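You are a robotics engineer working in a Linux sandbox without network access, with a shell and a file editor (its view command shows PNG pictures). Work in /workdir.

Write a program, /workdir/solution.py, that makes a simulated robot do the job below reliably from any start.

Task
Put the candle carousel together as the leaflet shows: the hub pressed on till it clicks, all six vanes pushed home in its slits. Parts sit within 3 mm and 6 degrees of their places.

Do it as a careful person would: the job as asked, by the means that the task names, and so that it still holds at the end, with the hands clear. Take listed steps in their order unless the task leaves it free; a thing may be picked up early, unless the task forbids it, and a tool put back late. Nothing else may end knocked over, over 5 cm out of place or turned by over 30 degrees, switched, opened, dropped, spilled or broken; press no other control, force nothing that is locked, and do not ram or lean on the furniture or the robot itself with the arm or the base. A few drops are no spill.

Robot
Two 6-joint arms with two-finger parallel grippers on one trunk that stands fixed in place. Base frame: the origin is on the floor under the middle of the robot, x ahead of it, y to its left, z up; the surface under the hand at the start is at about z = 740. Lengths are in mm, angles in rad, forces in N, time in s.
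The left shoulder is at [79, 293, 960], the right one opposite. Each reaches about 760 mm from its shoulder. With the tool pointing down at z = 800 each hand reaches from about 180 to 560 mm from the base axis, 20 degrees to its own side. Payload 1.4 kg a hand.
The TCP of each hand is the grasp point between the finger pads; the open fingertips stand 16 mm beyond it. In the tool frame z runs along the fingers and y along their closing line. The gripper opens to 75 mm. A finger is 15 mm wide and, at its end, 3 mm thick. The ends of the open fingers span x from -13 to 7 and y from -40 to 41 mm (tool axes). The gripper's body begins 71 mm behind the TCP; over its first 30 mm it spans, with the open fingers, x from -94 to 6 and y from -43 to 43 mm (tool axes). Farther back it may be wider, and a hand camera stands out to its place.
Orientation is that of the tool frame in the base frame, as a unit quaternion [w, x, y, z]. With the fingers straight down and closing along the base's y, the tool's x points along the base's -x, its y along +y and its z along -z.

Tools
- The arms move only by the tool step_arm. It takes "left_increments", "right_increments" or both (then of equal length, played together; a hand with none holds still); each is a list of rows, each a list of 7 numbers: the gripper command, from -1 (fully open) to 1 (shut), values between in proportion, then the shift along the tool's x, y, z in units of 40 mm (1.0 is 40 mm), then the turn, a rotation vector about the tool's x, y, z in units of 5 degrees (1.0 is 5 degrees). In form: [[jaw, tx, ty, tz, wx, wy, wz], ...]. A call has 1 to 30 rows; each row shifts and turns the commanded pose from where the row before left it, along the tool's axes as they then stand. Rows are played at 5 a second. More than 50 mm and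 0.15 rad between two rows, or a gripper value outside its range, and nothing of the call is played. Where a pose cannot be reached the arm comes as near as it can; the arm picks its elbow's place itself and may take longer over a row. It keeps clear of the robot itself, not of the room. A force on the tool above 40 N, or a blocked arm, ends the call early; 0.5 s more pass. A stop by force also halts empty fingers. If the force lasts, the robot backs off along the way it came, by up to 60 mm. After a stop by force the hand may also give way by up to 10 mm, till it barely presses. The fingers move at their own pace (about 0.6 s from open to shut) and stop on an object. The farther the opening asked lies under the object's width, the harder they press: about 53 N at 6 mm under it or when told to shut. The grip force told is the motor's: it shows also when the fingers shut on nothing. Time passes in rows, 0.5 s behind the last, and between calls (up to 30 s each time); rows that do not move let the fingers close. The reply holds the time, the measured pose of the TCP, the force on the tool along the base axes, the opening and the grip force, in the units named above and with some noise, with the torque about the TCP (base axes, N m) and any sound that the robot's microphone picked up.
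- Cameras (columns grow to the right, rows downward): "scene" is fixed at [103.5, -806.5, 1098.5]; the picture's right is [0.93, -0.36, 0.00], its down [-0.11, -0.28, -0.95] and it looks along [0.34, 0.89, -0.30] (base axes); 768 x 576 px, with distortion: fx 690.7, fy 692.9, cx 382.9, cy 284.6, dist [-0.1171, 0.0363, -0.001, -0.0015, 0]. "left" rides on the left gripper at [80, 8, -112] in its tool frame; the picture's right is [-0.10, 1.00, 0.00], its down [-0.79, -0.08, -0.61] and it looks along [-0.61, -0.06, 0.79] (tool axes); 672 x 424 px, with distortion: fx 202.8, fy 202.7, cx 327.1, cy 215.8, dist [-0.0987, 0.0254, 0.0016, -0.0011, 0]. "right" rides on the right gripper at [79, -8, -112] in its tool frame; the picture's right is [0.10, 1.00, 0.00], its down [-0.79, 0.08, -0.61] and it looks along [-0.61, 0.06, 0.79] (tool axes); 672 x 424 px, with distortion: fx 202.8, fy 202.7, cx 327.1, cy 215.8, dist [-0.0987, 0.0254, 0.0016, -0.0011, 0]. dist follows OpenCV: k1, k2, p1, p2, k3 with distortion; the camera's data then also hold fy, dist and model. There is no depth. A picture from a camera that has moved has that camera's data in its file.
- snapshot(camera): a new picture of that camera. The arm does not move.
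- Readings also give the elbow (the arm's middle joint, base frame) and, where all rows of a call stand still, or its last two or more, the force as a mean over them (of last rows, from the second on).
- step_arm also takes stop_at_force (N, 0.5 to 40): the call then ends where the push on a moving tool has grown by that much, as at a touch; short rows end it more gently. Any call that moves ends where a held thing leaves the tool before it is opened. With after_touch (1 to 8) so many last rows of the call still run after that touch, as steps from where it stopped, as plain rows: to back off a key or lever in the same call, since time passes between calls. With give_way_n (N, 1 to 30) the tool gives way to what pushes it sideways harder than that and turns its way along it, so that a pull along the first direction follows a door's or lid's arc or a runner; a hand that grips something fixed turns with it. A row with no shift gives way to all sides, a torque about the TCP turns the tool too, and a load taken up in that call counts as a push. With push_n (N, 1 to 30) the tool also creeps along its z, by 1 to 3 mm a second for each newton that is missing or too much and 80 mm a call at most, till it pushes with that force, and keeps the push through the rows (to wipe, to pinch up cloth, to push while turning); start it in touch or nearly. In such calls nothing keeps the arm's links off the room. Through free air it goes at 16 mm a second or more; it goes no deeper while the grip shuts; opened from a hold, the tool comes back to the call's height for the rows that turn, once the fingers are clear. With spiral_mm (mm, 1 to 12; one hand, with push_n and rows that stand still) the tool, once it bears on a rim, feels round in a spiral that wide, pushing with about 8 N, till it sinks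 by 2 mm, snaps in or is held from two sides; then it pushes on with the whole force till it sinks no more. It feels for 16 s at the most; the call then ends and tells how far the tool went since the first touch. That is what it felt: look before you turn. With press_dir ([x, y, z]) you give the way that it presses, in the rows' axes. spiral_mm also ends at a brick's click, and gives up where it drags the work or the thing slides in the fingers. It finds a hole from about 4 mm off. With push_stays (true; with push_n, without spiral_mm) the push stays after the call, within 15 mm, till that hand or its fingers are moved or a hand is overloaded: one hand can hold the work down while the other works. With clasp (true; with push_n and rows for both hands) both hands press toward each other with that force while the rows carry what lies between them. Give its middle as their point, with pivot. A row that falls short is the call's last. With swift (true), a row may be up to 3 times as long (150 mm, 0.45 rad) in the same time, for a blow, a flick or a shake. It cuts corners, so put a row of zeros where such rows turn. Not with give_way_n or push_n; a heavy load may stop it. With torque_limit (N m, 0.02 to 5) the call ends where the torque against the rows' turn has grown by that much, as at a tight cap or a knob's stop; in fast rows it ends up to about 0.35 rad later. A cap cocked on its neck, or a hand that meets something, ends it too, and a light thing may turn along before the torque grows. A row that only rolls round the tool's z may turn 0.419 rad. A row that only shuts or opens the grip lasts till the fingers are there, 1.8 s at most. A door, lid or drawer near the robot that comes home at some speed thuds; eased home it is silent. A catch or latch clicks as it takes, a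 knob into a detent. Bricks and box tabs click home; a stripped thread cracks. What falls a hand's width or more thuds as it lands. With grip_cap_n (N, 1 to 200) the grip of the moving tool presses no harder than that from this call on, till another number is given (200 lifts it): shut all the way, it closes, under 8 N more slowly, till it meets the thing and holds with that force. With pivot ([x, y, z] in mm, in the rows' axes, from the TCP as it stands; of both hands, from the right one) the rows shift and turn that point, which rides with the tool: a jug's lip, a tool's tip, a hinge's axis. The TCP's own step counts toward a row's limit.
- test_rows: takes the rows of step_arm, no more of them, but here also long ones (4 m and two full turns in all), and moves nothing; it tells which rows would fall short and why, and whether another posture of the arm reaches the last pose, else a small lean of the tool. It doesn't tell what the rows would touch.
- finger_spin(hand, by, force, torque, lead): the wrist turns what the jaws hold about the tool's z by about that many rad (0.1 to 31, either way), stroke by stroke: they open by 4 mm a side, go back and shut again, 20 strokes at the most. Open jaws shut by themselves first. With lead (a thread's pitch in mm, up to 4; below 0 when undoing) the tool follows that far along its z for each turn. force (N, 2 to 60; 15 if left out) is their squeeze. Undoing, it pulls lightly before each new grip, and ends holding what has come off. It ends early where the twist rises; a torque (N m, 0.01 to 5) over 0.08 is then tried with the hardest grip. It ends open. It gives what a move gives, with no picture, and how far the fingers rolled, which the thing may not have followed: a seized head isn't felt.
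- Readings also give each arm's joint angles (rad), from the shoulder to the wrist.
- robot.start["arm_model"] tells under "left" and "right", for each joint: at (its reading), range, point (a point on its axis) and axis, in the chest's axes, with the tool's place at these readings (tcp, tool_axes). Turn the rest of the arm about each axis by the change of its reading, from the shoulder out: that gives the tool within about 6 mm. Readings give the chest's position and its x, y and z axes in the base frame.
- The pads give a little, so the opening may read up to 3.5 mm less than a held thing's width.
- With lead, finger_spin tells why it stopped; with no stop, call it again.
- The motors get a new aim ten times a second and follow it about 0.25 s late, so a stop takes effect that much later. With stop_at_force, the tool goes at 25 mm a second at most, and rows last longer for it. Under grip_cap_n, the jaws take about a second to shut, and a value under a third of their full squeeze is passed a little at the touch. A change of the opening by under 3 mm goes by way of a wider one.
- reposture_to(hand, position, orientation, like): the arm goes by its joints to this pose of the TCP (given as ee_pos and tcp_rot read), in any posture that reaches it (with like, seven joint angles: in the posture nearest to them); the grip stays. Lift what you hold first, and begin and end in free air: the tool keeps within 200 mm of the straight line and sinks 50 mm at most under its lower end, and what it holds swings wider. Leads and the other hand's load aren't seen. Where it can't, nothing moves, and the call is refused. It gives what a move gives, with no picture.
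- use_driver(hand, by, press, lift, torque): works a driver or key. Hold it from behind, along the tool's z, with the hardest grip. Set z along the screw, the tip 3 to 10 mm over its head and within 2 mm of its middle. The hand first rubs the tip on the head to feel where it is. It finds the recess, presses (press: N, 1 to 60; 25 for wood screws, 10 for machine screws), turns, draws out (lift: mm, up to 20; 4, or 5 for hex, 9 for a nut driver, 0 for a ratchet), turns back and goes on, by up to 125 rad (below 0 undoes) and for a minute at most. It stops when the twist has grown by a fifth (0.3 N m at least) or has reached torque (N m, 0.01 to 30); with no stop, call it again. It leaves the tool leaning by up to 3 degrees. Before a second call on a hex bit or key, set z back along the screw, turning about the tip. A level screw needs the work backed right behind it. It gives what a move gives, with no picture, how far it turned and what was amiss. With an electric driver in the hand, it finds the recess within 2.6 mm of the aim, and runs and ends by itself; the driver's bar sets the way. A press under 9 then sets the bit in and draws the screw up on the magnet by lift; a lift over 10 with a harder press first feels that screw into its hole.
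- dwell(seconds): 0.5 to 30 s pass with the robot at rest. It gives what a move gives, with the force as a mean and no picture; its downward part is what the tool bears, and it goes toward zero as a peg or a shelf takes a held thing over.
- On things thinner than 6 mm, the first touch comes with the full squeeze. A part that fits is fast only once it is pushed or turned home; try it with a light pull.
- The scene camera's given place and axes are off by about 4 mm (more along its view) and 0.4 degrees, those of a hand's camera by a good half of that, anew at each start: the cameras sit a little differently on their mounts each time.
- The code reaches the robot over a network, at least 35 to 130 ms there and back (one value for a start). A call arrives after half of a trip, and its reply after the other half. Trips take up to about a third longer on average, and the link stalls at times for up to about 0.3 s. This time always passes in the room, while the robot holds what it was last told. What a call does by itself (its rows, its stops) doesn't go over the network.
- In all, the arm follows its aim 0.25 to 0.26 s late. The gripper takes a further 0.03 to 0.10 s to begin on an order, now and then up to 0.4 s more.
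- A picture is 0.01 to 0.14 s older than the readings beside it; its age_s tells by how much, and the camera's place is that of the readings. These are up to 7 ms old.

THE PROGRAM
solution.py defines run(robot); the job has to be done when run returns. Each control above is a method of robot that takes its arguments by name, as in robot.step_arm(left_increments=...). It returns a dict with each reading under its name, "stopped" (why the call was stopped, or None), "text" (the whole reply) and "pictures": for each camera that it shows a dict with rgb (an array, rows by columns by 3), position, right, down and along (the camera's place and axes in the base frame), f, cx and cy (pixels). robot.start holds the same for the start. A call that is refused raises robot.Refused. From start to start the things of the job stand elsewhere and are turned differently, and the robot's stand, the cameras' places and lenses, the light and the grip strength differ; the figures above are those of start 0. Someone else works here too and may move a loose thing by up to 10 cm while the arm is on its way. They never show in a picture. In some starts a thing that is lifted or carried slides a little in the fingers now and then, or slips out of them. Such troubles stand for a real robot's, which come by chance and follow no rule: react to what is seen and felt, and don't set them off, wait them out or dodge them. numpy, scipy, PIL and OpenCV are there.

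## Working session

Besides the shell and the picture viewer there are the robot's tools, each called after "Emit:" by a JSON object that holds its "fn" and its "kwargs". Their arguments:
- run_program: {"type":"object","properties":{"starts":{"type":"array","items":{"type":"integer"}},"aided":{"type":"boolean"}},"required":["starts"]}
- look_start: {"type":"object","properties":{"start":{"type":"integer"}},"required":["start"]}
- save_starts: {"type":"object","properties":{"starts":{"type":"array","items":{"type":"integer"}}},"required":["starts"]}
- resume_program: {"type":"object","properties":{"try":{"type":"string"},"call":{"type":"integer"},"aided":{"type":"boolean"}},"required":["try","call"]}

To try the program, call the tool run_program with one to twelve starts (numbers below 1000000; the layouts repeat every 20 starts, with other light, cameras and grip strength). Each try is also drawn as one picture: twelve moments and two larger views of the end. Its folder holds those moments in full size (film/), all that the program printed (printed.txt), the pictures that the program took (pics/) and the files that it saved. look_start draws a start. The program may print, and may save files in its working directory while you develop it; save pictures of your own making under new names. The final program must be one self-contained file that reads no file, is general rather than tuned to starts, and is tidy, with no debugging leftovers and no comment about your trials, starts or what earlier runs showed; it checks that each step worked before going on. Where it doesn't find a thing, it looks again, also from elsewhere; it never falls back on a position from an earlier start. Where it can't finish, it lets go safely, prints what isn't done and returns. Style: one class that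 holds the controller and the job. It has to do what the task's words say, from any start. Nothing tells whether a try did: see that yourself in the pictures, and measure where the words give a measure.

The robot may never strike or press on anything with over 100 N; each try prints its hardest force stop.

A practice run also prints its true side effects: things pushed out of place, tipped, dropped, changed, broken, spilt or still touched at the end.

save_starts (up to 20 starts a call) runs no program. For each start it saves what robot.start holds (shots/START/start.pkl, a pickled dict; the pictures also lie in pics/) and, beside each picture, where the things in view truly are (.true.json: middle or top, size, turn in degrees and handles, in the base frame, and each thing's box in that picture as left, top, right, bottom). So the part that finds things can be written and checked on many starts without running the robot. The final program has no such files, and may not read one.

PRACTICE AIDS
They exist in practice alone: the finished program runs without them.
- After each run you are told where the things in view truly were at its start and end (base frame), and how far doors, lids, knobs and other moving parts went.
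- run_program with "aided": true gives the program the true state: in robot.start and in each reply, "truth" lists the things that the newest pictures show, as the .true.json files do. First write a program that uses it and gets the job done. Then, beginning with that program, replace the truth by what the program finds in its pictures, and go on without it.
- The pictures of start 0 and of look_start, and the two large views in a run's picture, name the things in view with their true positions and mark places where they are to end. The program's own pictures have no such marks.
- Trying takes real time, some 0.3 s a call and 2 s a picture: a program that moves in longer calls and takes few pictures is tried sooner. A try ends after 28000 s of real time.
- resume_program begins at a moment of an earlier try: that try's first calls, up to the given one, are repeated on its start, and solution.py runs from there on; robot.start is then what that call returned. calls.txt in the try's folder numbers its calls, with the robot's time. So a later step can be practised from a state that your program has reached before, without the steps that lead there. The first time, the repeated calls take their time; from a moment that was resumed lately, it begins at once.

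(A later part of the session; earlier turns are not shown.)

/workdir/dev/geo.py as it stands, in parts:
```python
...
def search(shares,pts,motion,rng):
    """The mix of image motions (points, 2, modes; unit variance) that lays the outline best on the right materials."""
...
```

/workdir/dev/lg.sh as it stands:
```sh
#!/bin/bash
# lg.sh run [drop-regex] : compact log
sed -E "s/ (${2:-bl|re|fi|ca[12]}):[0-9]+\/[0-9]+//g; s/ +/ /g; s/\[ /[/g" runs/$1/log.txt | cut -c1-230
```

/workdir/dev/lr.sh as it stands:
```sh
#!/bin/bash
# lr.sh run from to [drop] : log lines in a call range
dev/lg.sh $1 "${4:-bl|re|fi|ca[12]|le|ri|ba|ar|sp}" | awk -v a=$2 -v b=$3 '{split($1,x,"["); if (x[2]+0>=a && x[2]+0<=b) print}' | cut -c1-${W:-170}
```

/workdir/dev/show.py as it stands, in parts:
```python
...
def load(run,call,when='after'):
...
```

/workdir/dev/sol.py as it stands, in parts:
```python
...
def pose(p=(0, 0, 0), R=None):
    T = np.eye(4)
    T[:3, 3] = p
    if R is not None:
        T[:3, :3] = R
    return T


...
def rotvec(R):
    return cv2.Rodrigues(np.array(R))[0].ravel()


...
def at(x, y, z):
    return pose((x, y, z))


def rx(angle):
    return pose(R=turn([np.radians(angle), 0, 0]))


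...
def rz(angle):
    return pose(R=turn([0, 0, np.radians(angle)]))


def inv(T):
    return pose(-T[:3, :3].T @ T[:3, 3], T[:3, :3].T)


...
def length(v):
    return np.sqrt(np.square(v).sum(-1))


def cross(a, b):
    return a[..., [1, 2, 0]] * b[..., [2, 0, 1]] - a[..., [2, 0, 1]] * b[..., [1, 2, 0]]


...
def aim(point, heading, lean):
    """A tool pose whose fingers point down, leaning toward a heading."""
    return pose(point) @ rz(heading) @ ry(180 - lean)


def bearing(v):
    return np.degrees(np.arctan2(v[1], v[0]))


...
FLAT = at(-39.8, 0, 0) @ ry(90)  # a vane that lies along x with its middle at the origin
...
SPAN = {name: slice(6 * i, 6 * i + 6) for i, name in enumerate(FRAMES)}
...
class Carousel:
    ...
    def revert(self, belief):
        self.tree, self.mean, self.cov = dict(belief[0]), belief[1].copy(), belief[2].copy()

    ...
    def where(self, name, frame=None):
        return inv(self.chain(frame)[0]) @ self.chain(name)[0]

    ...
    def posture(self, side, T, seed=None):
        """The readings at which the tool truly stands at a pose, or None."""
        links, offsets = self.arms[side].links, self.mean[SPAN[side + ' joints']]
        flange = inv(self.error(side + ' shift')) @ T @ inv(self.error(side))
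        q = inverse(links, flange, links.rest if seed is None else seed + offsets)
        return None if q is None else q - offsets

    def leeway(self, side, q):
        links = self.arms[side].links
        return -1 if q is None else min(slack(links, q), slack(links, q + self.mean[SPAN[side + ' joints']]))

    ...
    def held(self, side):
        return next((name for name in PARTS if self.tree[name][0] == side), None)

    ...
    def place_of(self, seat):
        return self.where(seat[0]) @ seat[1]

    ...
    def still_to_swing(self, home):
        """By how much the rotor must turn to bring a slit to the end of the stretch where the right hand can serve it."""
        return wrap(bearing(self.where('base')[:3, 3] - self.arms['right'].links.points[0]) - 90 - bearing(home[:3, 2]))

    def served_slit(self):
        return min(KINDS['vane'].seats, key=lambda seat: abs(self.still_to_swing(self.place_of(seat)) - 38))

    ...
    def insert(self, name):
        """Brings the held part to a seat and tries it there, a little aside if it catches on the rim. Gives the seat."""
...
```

```bash
cd /workdir; export OMP_NUM_THREADS=1; cat > /tmp/rw.py <<'E'
import sys,pickle,glob,re; sys.path.insert(0,'/workdir/dev')
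from sol import *; import show
np.set_printoptions(precision=2,suppress=True,linewidth=220)
print('still_to_swing  ',' '.join(f'{s:4d}' for s in range(110,-61,-10)))
for r in (112,116,118,117):
    run=f'runs/017_start{r}'; c=show.ck(sorted(glob.glob(f'{run}/ck_*placevane1*.pkl'))[0])
    home=c.place_of(c.served_slit()); s0=c.still_to_swing(home); axis=pose(c.where('base')[:3,3]); print(r,axis[:3,3],'end heading',bearing(home[:3,2])+s0)
    for lean,roll in ((0,0),(-10,0),(10,0),(20,0),(0,12),(0,-12)):
        hold=inv(FLAT)@rx(roll)@aim((19,0,0),180,lean)@at(0,0,-10); row=[]
        for s in range(110,-61,-10):
            H=axis@rz(s0-s)@inv(axis)@home
            row.append(min(c.leeway('right',c.posture('right',H@at(0,0,o)@hold)) for o in (-8,30)))
        print(f' lean{lean:4d} roll{roll:4d}',' '.join(f'{100*x:4.0f}' for x in row))
E
python3 /tmp/rw.py; for r in 115 113; do grep -n -m3 "NOTE.*left the tool" runs/017_start$r/log.txt | cut -c1-400; done; k=$(grep -m1 TROUBLE runs/017_start115/log.txt | sed -E 's/^\[([0-9]+).*/\1/'); dev/lr.sh 017_start115 $((k-20)) $((k+3)) | grep -v RECOVER
```

```text
still_to_swing    110  100   90   80   70   60   50   40   30   20   10    0  -10  -20  -30  -40  -50  -60
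112 [436.35  71.44 740.  ] end heading -45.376226628084964
 lean   0 roll   0 -100 -100 -100   -0   30   52   70   85   93   73   55   37   20    2  -15  -34 -173 -152
 lean -10 roll   0 -100 -100 -100 -100 -100   14   40   62   79   80   61   43   26    9   -7  -24 -184 -165
 lean  10 roll   0 -100 -100   19   44   65   82   95  104   86   67   49   31   12   -7  -26  -46 -159 -100
 lean  20 roll   0   -5   32   58   79   96  109  113   99   80   61   42   22    2  -19 -100 -100 -100 -100
 lean   0 roll  12 -100 -100 -100    1   41   72   84   95   89   71   54   38   23    6  -11  -30 -175 -152
 lean   0 roll -12 -100 -100 -100   -8   16   31   44   54   61   66   55   37   19    1  -17  -34 -173 -154
116 [395.16  55.76 740.  ] end heading -43.2921924973339
 lean   0 roll   0 -100 -100   -4   20   41   61   78   92   93   73   54   36   18    0  -18  -36 -172 -151
 lean -10 roll   0 -100 -100 -100  -21    7   31   52   71   88   81   61   42   25    8   -9  -26 -183 -164
 lean  10 roll   0  -24    7   31   53   72   88  101  105   85   66   47   28    9  -10  -29  -49 -157 -136
 lean  20 roll   0   15   41   64   84  100   99   95   95   78   59   39   19   -2  -23  -44 -163 -141 -100
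 lean   0 roll  12 -100 -100  -16   18   49   75   82   93   89   70   53   37   21    4  -13  -32 -173 -150
 lean   0 roll -12 -100  -17    2   18   32   44   55   64   71   74   54   36   17   -1  -18  -36 -173 -154
118 [475.43  67.43 740.  ] end heading -48.5088687336644
 lean   0 roll   0 -100 -100 -100 -100   -8   35   56   72   83   70   52   34   17   -0  -18  -36 -167 -100
 lean -10 roll   0 -100 -100 -100 -100 -100 -100   16   45   65   76   57   40   23    6  -10  -27  -44 -159
 lean  10 roll   0 -100 -100 -100   27   51   70   83   92   82   64   46   28   10   -9 -100 -100 -100 -100
 lean  20 roll   0 -100   11   45   68   85   98  106   95   77   58   40   20    0 -100 -100 -100 -100 -100
 lean   0 roll  12 -100 -100 -100 -100   23   60   87   98   85   67   51   35   20    4  -13  -32 -170 -146
 lean   0 roll -12 -100 -100 -100 -100 -100 -100   21   34   43   48   51   34   16   -2 -100 -100 -100 -100
117 [434.01   6.   740.  ] end heading -50.7114198051722
 lean   0 roll   0 -100 -100   -9   16   39   59   77   92   95   75   56   38   20    3  -15  -34  -53 -148
 lean -10 roll   0 -100 -100 -100  -30    4   28   50   70   87   83   63   44   27   10   -7  -24  -41 -161
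 lean  10 roll   0 -100    3   28   50   70   87  100  106   87   68   49   31   12   -7  -27  -47 -155 -133
 lean  20 roll   0   10   37   61   82   99  100   95   94   81   61   42   22    1  -20  -42  -63 -139 -100
 lean   0 roll  12 -100 -100  -24   14   46   74   80   91   91   72   55   39   23    6  -11  -30  -51 -147
 lean   0 roll -12 -100  -24   -1   15   30   43   54   64   72   76   57   38   20    1  -16  -34  -52 -151
299:[497 t837]    NOTE stopped in row 9 (right hand): the held thing left the tool; the commanded pose is now the measured one []
432:[654 t1130]    NOTE stopped in row 2 (right hand): the held thing left the tool; the commanded pose is now the measured one []
[478 t809] look r hu:93/85 va1:16/87 va2:19/77 va4:22/56 va5:29/90 | va5 [-31.2 -42.9 180.7]
[479 t809] look l hu:81/87 va1:63/84 va2:55/50 va3:59/92 va4:43/87 va5:29/92 va6:14/89 | va5 [-30.6 -42.9 180.8]
[479 t809] NOTDONE vane 5 [-0. 0.1 0.5 0.6 3.9 0.6] 
[479 t809] ===== pick vane 6 real 1695
[481 t817] travel right [424.5 -307.6 822.8] head 59 lean 1 leeway 0.74
[482 t817] look r va6:60/91 | va6 [-324.5 -64. 22. ]
[483 t820] steer 1 [-0.5 0.8 -0.1] 0.4deg
[484 t820] look r va6:61/88 | va6 [-324.4 -64. 22.1]
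[490 t827] steer 6 [0.8 -0. 0.5] 0.3deg
[495 t833] look r va6:50/88 | va6 [-324.9 -64.4 49.8]
[495 t833] ===== place vane 6 real 1725
[496 t837] travel left [271.4 340.6 1027.5] head 2 lean 15 leeway 0.25
[497 t837] NOTE stopped in row 9 (right hand): the held thing left the tool; the commanded pose is now the measured one []
[497 t840] TROUBLE the right arm was stopped: stopped in row 9 (right hand): the held thing left the tool; the commanded pose is now the measured one
[497 t840] ===== recover real 1735
[498 t844] travel right [270.7 -341.3 1029. ] head -1 lean 15 leeway 0.22
[499 t847] travel left [350.4 211.3 1019.3] head -15 lean 18 leeway 0.37
[500 t847] look l hu:49/81 va1:51/81 va2:27/83 va3:33/82 
[500 t847] ===== pick vane 6 real 1744
[500 t847] TROUBLE the vane 6 is lost
[500 t847] ===== recover real 1744
```

```bash
cd /workdir; export OMP_NUM_THREADS=1; cat > /tmp/cr.py <<'E'
import sys,pickle,glob,re; sys.path.insert(0,'/workdir/dev')
from sol import *; import show
for r in (100,102,105,107,110,106):
    run=f'runs/016_start{r}'; L=open(f'{run}/log.txt').read().split('\n'); c=show.ck(sorted(glob.glob(f'{run}/ck_*.pkl'))[0]); on=False; out=''
    for l in L:
        m=re.search(r'===== (\w+) ?(\w+ ?\d?)',l)
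        if m:
            if m.group(1)=='place' and 'vane' in l: on=True; out+='\n  '+m.group(2)[-1]+':'
            if 'squeeze' in l: break
            if m.group(1)=='finish' and on: out+=' F'
        if not on: continue
        if '  push' in l: out+=' P'
        if ' look r' in l:
            k=int(l.split()[0][1:]); d=pickle.load(open(f'{run}/lk_{k:04d}.pkl','rb')); c.revert(d['after']); c.arms=d['arms']
            H=[t for t in d['truth'] if t['name'].endswith('hub')]; B=[t for t in d['truth'] if t['name'].endswith('base')]
            if H and B:
                y=H[0]['yaw']; e=(bearing(c.where('hub','base')[:3,0])-(y-B[0]['yaw'])+30)%60-30
                out+=f' {(y+30)%60-30:.0f}'+(f'({e:+.0f})' if abs(e)>1.4 else '')
    print(r,out)
E
python3 /tmp/cr.py; dev/lr.sh 017_start113 640 660 | grep -v RECOVER | tail -8
```

```text
100 
  1: -22 -22 P -22 F P 12 12 12 12
  2: 12 12 P 11 F P 13(-2) 13 13 13
  3: 13 13 P 13 F P 13 13 13 13
  4: 13 13 P 11 F P 13 13 13 13
  5: 13 13 P 12 F P 14(-2) 14 14 14
  6: 14 14 P 12(-2) F P 10
102 
  1: -18 -18 P -18 F P 12 12 12 12
  2: 12 12 P 11 F P 12 12 12 12
  3: 12 12 P 12 F P 11 11 11 11
  4: 11 11 P 10 F P 7 7 7 F P 12 12 12 12
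  5: 12 12 P 11 F P 12(-2) 12 12 12
  6: 12 12 P 10(-2) 10(-3) P 10(-3) 16(-3) P 13 12(-3) P 9 9(-3) P 7(-1) F P 5(-1)
105 
  1: -8 -8 P -9 F P 14 14 14 14
  2: 14 14 P 15(-3) 15(-3) P 15(-3) 16(-5) P 16(-4) 16(-3) P 19(-3) 19(-3) P 21(-3) 21(-3) P 22(-3) F P 14 14 14 14
  3: 14 14 P 15(-2) F P 17 17 17 17
  4: 17 17 P 19(-1) F P 16 16 16 16
  5: 16 16 P 16(-2) 17(-3) P 17(-3) 16(-4) P 18(-4) 18(-3) P 18(-3) F P 14(-2) 14(-2) 14(-2) 14(-2)
  6:
  6: 14(-2) 14(-2) P 14(-2) F P 14
107 
  1: 19 19 P 20 20 P 22 22 P 23 F P 12 12 12 12
  2: 12 12 P 12 F P 9(-2) 9 9 9
  3: 9 9 P 9 F P 12 12 12 12
  4: 12 12 P 11(-3) F P 10 10 10 10
  5: 10 10 P 9 9(-3) P 8(-3) F P 11(-1) 11(-2) 11(-2) 11(-2)
  6: 11(-2) 11(-2) P 7(-2) 7(-3) P 7(-3) F P 6(-2)
110 
  1: -20 -20 P -19 F P 8 8 8 8
  2: 8 8 P -1 F P 1 1 1 F P 9 9 9 9
  3: 9 9 P 8 F P 8 8 8 8
  4: 8 8 P 7 F P 6 6 6 6
  5: 6 6 P 6(-3) F P 11 11 11 11
  6: 11 11 P 10 F P 8
106 
  1: 6 6 P 11 F P 14 14 14 14
  2: 14 14 P 12 12(-2) P 10(-2) F P 11(-2) 11 11 11
  3: 11 11 P 10(-2) 9(-2) P 9(-4) F P 12 12 12 12
  4: 12 12 P 15(-2) F P 12 12 12 12
  5: 12 12 P 12 F P 13 13 13 13
  6: 13 13 P 13 F P 12
[645 t1116] travel left [350.2 210.1 1019.6] head -15 lean 18 leeway 0.34
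[646 t1116] look l hu:50/84 va1:34/89 va2:22/90 va3:18/80 va5:15/91 | va6 [-336.4 225. 286. ]
[647 t1120] travel left [270.7 340.8 1029.4] head 1 lean 15 leeway 0.16
[651 t1128] travel right [518.9 -331.6 803. ] head 47 lean 3 leeway 0.53
[652 t1128] look r va6:76/90 | va6 [-362.2 -13.5 55.9]
[654 t1130] NOTE stopped in row 2 (right hand): the held thing left the tool; the commanded pose is now the measured one []
[654 t1131] TROUBLE the right arm was stopped: stopped in row 2 (right hand): the held thing left the tool; the commanded pose is now the measured one
[654 t1131] ===== end real 2371
```

```bash
cd /workdir; export OMP_NUM_THREADS=1; W=200 dev/lr.sh 016_start105 304 345 'bl|re|fi|ca[12]|le|ri' | grep look | cut -c1-130; cat > /tmp/hh.py <<'E'
import sys,pickle,glob,re; sys.path.insert(0,'/workdir/dev')
from sol import *; import show
np.set_printoptions(precision=1,suppress=True,linewidth=200)
def six(T): return np.r_[T[:3, 3], np.degrees(rotvec(T[:3, :3]))]
run='runs/016_start105'; c=show.ck(sorted(glob.glob(f'{run}/ck_*.pkl'))[0])
for f in sorted(glob.glob(run+'/lk_*')):
    k=int(f[-8:-4])
    if 286<=k<=345:
        d=pickle.load(open(f,'rb')); c.revert(d['after']); c.arms=d['arms']; T={t['name'].split()[-1]:t for t in d['truth'] if t['centre'][2]>800 or 'base' in t['name']}
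        V=[t for t in d['truth'] if 'vane' in t['name'] and t['centre'][2]>900]; s=np.sqrt(np.diag(c.cov))
        print(k,d['pic']['camera'][0],'est hub %.1f sp %.1f base %.1f v1 %.1f v2 %.1f'%tuple(bearing(c.where(n)[:3,2 if 'va' in n else 0]) for n in ('hub','spindle','base','vane 1','vane 2')),'true',[T.get(n,{}).get('yaw') for n in ('hub','spindle','base')],[v['yaw'] for v in V],'sd sp %.1f hub %.1f v1 %.1f'%(np.degrees(s[SPAN['spindle']][5]),np.degrees(s[SPAN['hub']][5]),np.degrees(s[SPAN['vane 1']][3])))
E
python3 /tmp/hh.py
```

```text
[306 t545] look r ar:65/89 ba:106/87 hu:46/74 sp:41/91 va1:24/87 va2:97/92 va3:31/87 va6:12/87 | va2 [80.7 32.4 182.9] true[0.3 1.
[308 t557] look l ar:104/81 ba:92/89 hu:106/87 sp:92/88 va1:29/92 va2:28/84 va3:14/90 va4:13/91 va5:14/91 | va2 [81.5 32.2 183.6] 
[310 t559] look r ar:83/88 ba:145/86 hu:59/62 sp:67/90 va1:30/89 va2:98/90 va3:32/90 | va2 [64.1 28.7 184.1] true[-0.6 0.9 -0.1] t
[311 t559] look l ar:103/77 ba:94/89 hu:106/86 sp:91/87 va1:29/92 va2:23/81 va3:14/89 va4:13/91 va5:14/91 | va2 [64.3 28.6 184.3] 
[322 t572] look r ar:79/87 ba:154/86 hu:60/69 sp:75/88 va1:36/86 va2:90/91 va3:32/89 | va2 [52.4 23.2 183.3] true[-0. 1.2 0.7] til
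[323 t572] look l ar:96/79 ba:93/90 hu:102/85 sp:92/86 va1:26/90 va2:17/71 va3:14/90 va4:13/91 va5:14/91 | va2 [52.3 22.8 183.3] t
[326 t577] look r ar:75/90 ba:128/89 hu:57/65 sp:63/89 va1:29/77 va2:97/92 va3:31/90 | va2 [66.6 26.9 184.1] true[0.3 0.2 0.9] til
[327 t577] look l ar:108/78 ba:96/87 hu:104/86 sp:95/87 va1:28/88 va2:23/81 va3:14/90 va4:14/92 va5:14/91 | va2 [66.9 26.4 184.5] 
[335 t586] look r ar:80/87 ba:155/86 hu:56/68 sp:74/87 va1:34/83 va2:92/91 va3:31/84 | va2 [52.8 23.6 182. ] true[0.3 1.3 0. ] til
[336 t586] look l ar:97/82 ba:93/89 hu:105/84 sp:93/84 va1:26/90 va2:17/69 va3:14/90 va4:14/91 va5:14/91 | va2 [52.9 23.5 182. ] t
[339 t591] look r ar:79/89 ba:139/87 hu:56/60 sp:64/88 va1:31/73 va2:98/90 va3:32/85 | va2 [65.6 27. 182.5] true[0.6 0.9 0.5] tilt
[340 t591] look l ar:105/79 ba:92/89 hu:105/82 sp:85/87 va1:28/60 va2:23/85 va3:14/89 va4:14/91 va5:14/91 | va2 [65.7 26.7 182.9] 
288 r est hub -104.8 sp -105.2 base -129.2 v1 -43.4 v2 -99.1 true [-106.0, -106.0, -129.0] [-43.0] sd sp 0.8 hub 0.5 v1 0.7
289 l est hub -105.6 sp -106.0 base -129.2 v1 -43.8 v2 -99.1 true [-106.0, -106.0, -129.0] [-43.0] sd sp 0.5 hub 0.5 v1 0.5
291 r est hub -105.7 sp -106.0 base -129.2 v1 -43.8 v2 -99.2 true [-106.0, -106.0, -129.0] [-43.0] sd sp 0.5 hub 0.5 v1 0.5
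293 r est hub -105.7 sp -106.0 base -129.2 v1 -43.8 v2 -99.2 true [-106.0, -106.0, -129.0] [-43.0] sd sp 0.5 hub 0.5 v1 0.5
302 r est hub -105.7 sp -106.0 base -129.2 v1 -43.8 v2 -99.4 true [-106.0, -106.0, -129.0] [-43.0] sd sp 0.5 hub 0.5 v1 0.5
306 r est hub -105.8 sp -106.1 base -129.2 v1 -43.9 v2 -106.0 true [-106.0, -106.0, -129.0] [-43.0, -106.0] sd sp 0.5 hub 0.4 v1 0.5
308 l est hub -105.9 sp -106.2 base -129.2 v1 -43.9 v2 -106.1 true [-106.0, -106.0, -129.0] [-43.0, -106.0] sd sp 0.4 hub 0.4 v1 0.4
310 r est hub -105.9 sp -106.2 base -129.2 v1 -43.9 v2 -105.8 true [-106.0, -106.0, -129.0] [-43.0, -105.0] sd sp 0.4 hub 0.4 v1 0.4
311 l est hub -105.9 sp -106.2 base -129.2 v1 -43.9 v2 -105.8 true [-106.0, -106.0, -129.0] [-43.0, -105.0] sd sp 0.4 hub 0.4 v1 0.4
322 r est hub -108.1 sp -108.3 base -129.2 v1 -46.3 v2 -106.2 true [-105.0, -105.0, -129.0] [-45.0, -105.0] sd sp 0.5 hub 0.4 v1 0.4
323 l est hub -107.0 sp -107.2 base -129.2 v1 -45.3 v2 -106.1 true [-105.0, -105.0, -129.0] [-46.0, -105.0] sd sp 0.4 hub 0.4 v1 0.4
326 r est hub -108.6 sp -108.7 base -129.2 v1 -47.0 v2 -106.4 true [-105.0, -105.0, -129.0] [-46.0, -106.0] sd sp 0.5 hub 0.4 v1 0.3
327 l est hub -107.1 sp -107.2 base -129.2 v1 -45.5 v2 -106.5 true [-105.0, -105.0, -129.0] [-46.0, -106.0] sd sp 0.4 hub 0.3 v1 0.3
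335 r est hub -108.6 sp -108.6 base -129.2 v1 -47.4 v2 -107.6 true [-105.0, -105.0, -129.0] [-47.0, -107.0] sd sp 0.5 hub 0.3 v1 0.3
336 l est hub -107.2 sp -107.1 base -129.2 v1 -46.0 v2 -107.7 true [-104.0, -105.0, -129.0] [-47.0, -107.0] sd sp 0.4 hub 0.3 v1 0.3
339 r est hub -108.9 sp -108.8 base -129.2 v1 -47.7 v2 -106.8 true [-104.0, -105.0, -129.0] [-47.0, -106.0] sd sp 0.5 hub 0.3 v1 0.3
340 l est hub -107.5 sp -107.3 base -129.2 v1 -46.5 v2 -106.9 true [-104.0, -105.0, -129.0] [-47.0, -106.0] sd sp 0.4 hub 0.3 v1 0.3/tmp/hh.py:10: RuntimeWarning: invalid value encountered in sqrt
  V=[t for t in d['truth'] if 'vane' in t['name'] and t['centre'][2]>900]; s=np.sqrt(np.diag(c.cov))
```

```bash
cd /workdir; export OMP_NUM_THREADS=1; cat > dev/slides.py <<'E'
# jumps of the held part in the hand between looks
import sys,pickle,glob,re; sys.path.insert(0,'/workdir/dev')
from sol import *; import show
np.set_printoptions(precision=1,suppress=True,linewidth=200)
def six(T): return np.r_[T[:3, 3], np.degrees(rotvec(T[:3, :3]))]
for run in sys.argv[1:]:
    c=show.ck(sorted(glob.glob(f'{run}/ck_*.pkl'))[0]); last=None; out=[]
    for f in sorted(glob.glob(run+'/lk_*')):
        d=pickle.load(open(f,'rb')); c.revert(d['after']); c.arms=d['arms']; n=c.held('left') or c.held('right')
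        if not n: last=None; continue
        T=c.where(n,c.tree[n][0])
        if last and last[0]==n:
            D=T@inv(last[1]); v=six(D)
            if n.split()[0] not in('vane','arch'): v[3:]=np.degrees(cross(last[1][:3,2],T[:3,2]))
            if length(v[:3])>2.2 or length(v[3:])>3.2: out.append(f'{int(f[-8:-4])}:{n[:2]}{n[-1]}{v}'.replace('  ',' '))
        last=n,T
    print(run[-7:],len(out),' '.join(out[:5]))
E
python3 dev/slides.py runs/017_* runs/016_*; python3 - <<'E'
import cv2,glob,numpy as np
fs=sorted(glob.glob('/workdir/runs/017_start115/film/*.png')); im=cv2.imread('/workdir/runs/017_start115/film.png'); cv2.imwrite('/workdir/v/m.png',im[600:])
E
```

```text
tart112 1 174:ca1[-1.7 0. -2.1 0.2 0. -0.1]
tart113 1 185:ca2[-1. -0.1 2.3 0.  0.8 -0. ]
tart114 3 21:spe[-1. -0.2 2.4 -0.  0.4 0. ] 180:ca2[-1.7 -0.1 -1.4 0. -0. -0.1] 228:hub[ 3. -0.  1.8 0. -2.2 -0. ]
tart115 2 65:arh[-0.6 -0.1 -2.2 0.1 -0.4 -0. ] 170:ca1[-1.5 -0.1 -1.8 0. -0.3 -0. ]
tart116 0 
tart117 2 20:spe[-1. -0.1 2.1 -0.  0.5 0. ] 74:arh[ 0.2 -0.1 -3.  0. -0.6 -0.4]
tart118 0 
tart119 0 
tart120 2 66:arh[ 0.9 0.1 -2.2 -0.1 -0.5 0.1] 176:ca1[ 0.4 0. -2.4 0.  0.8 -0. ]
tart121 0 
tart122 2 158:ca2[-1.9 0.1 -1.4 0.1 0.2 -0.1] 201:hub[ 1.5 0.1 3.1 0. -3.4 -0. ]
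tart123 1 61:arh[-1.9 -0.2 1.6 0.  1.2 0.1]
tart100 1 72:arh[ 1.5 0.1 -2.1 0.3 1.7 -0.1]
tart101 1 60:arh[ 0.4 0.1 -2.2 0.1 0. -0.1]
tart102 0 
tart103 0 
tart104 1 111:arh[-0.7 -0.  2.1 0. -0.3 -0.1]
tart105 1 640:va6[-2.4 -0.1 0.1 0.2 2.2 -0.3]
tart106 2 16:spe[ 3.6 -0.1 10.3 -0.2 -2.  0.1] 266:hub[ 1.1 -0.2 12.1 -0.2 -3.1 0. ]
tart107 1 71:arh[ 0.6 0.2 -2.9 0.6 0.1 0.1]
tart108 0 
tart109 0 
tart110 1 349:va3[ 1. -0.1 -2. -0.  0.1 0.2]
tart111 1 226:ca2[-1.7 0. -1.4 0.2 -0. -0.3]
```

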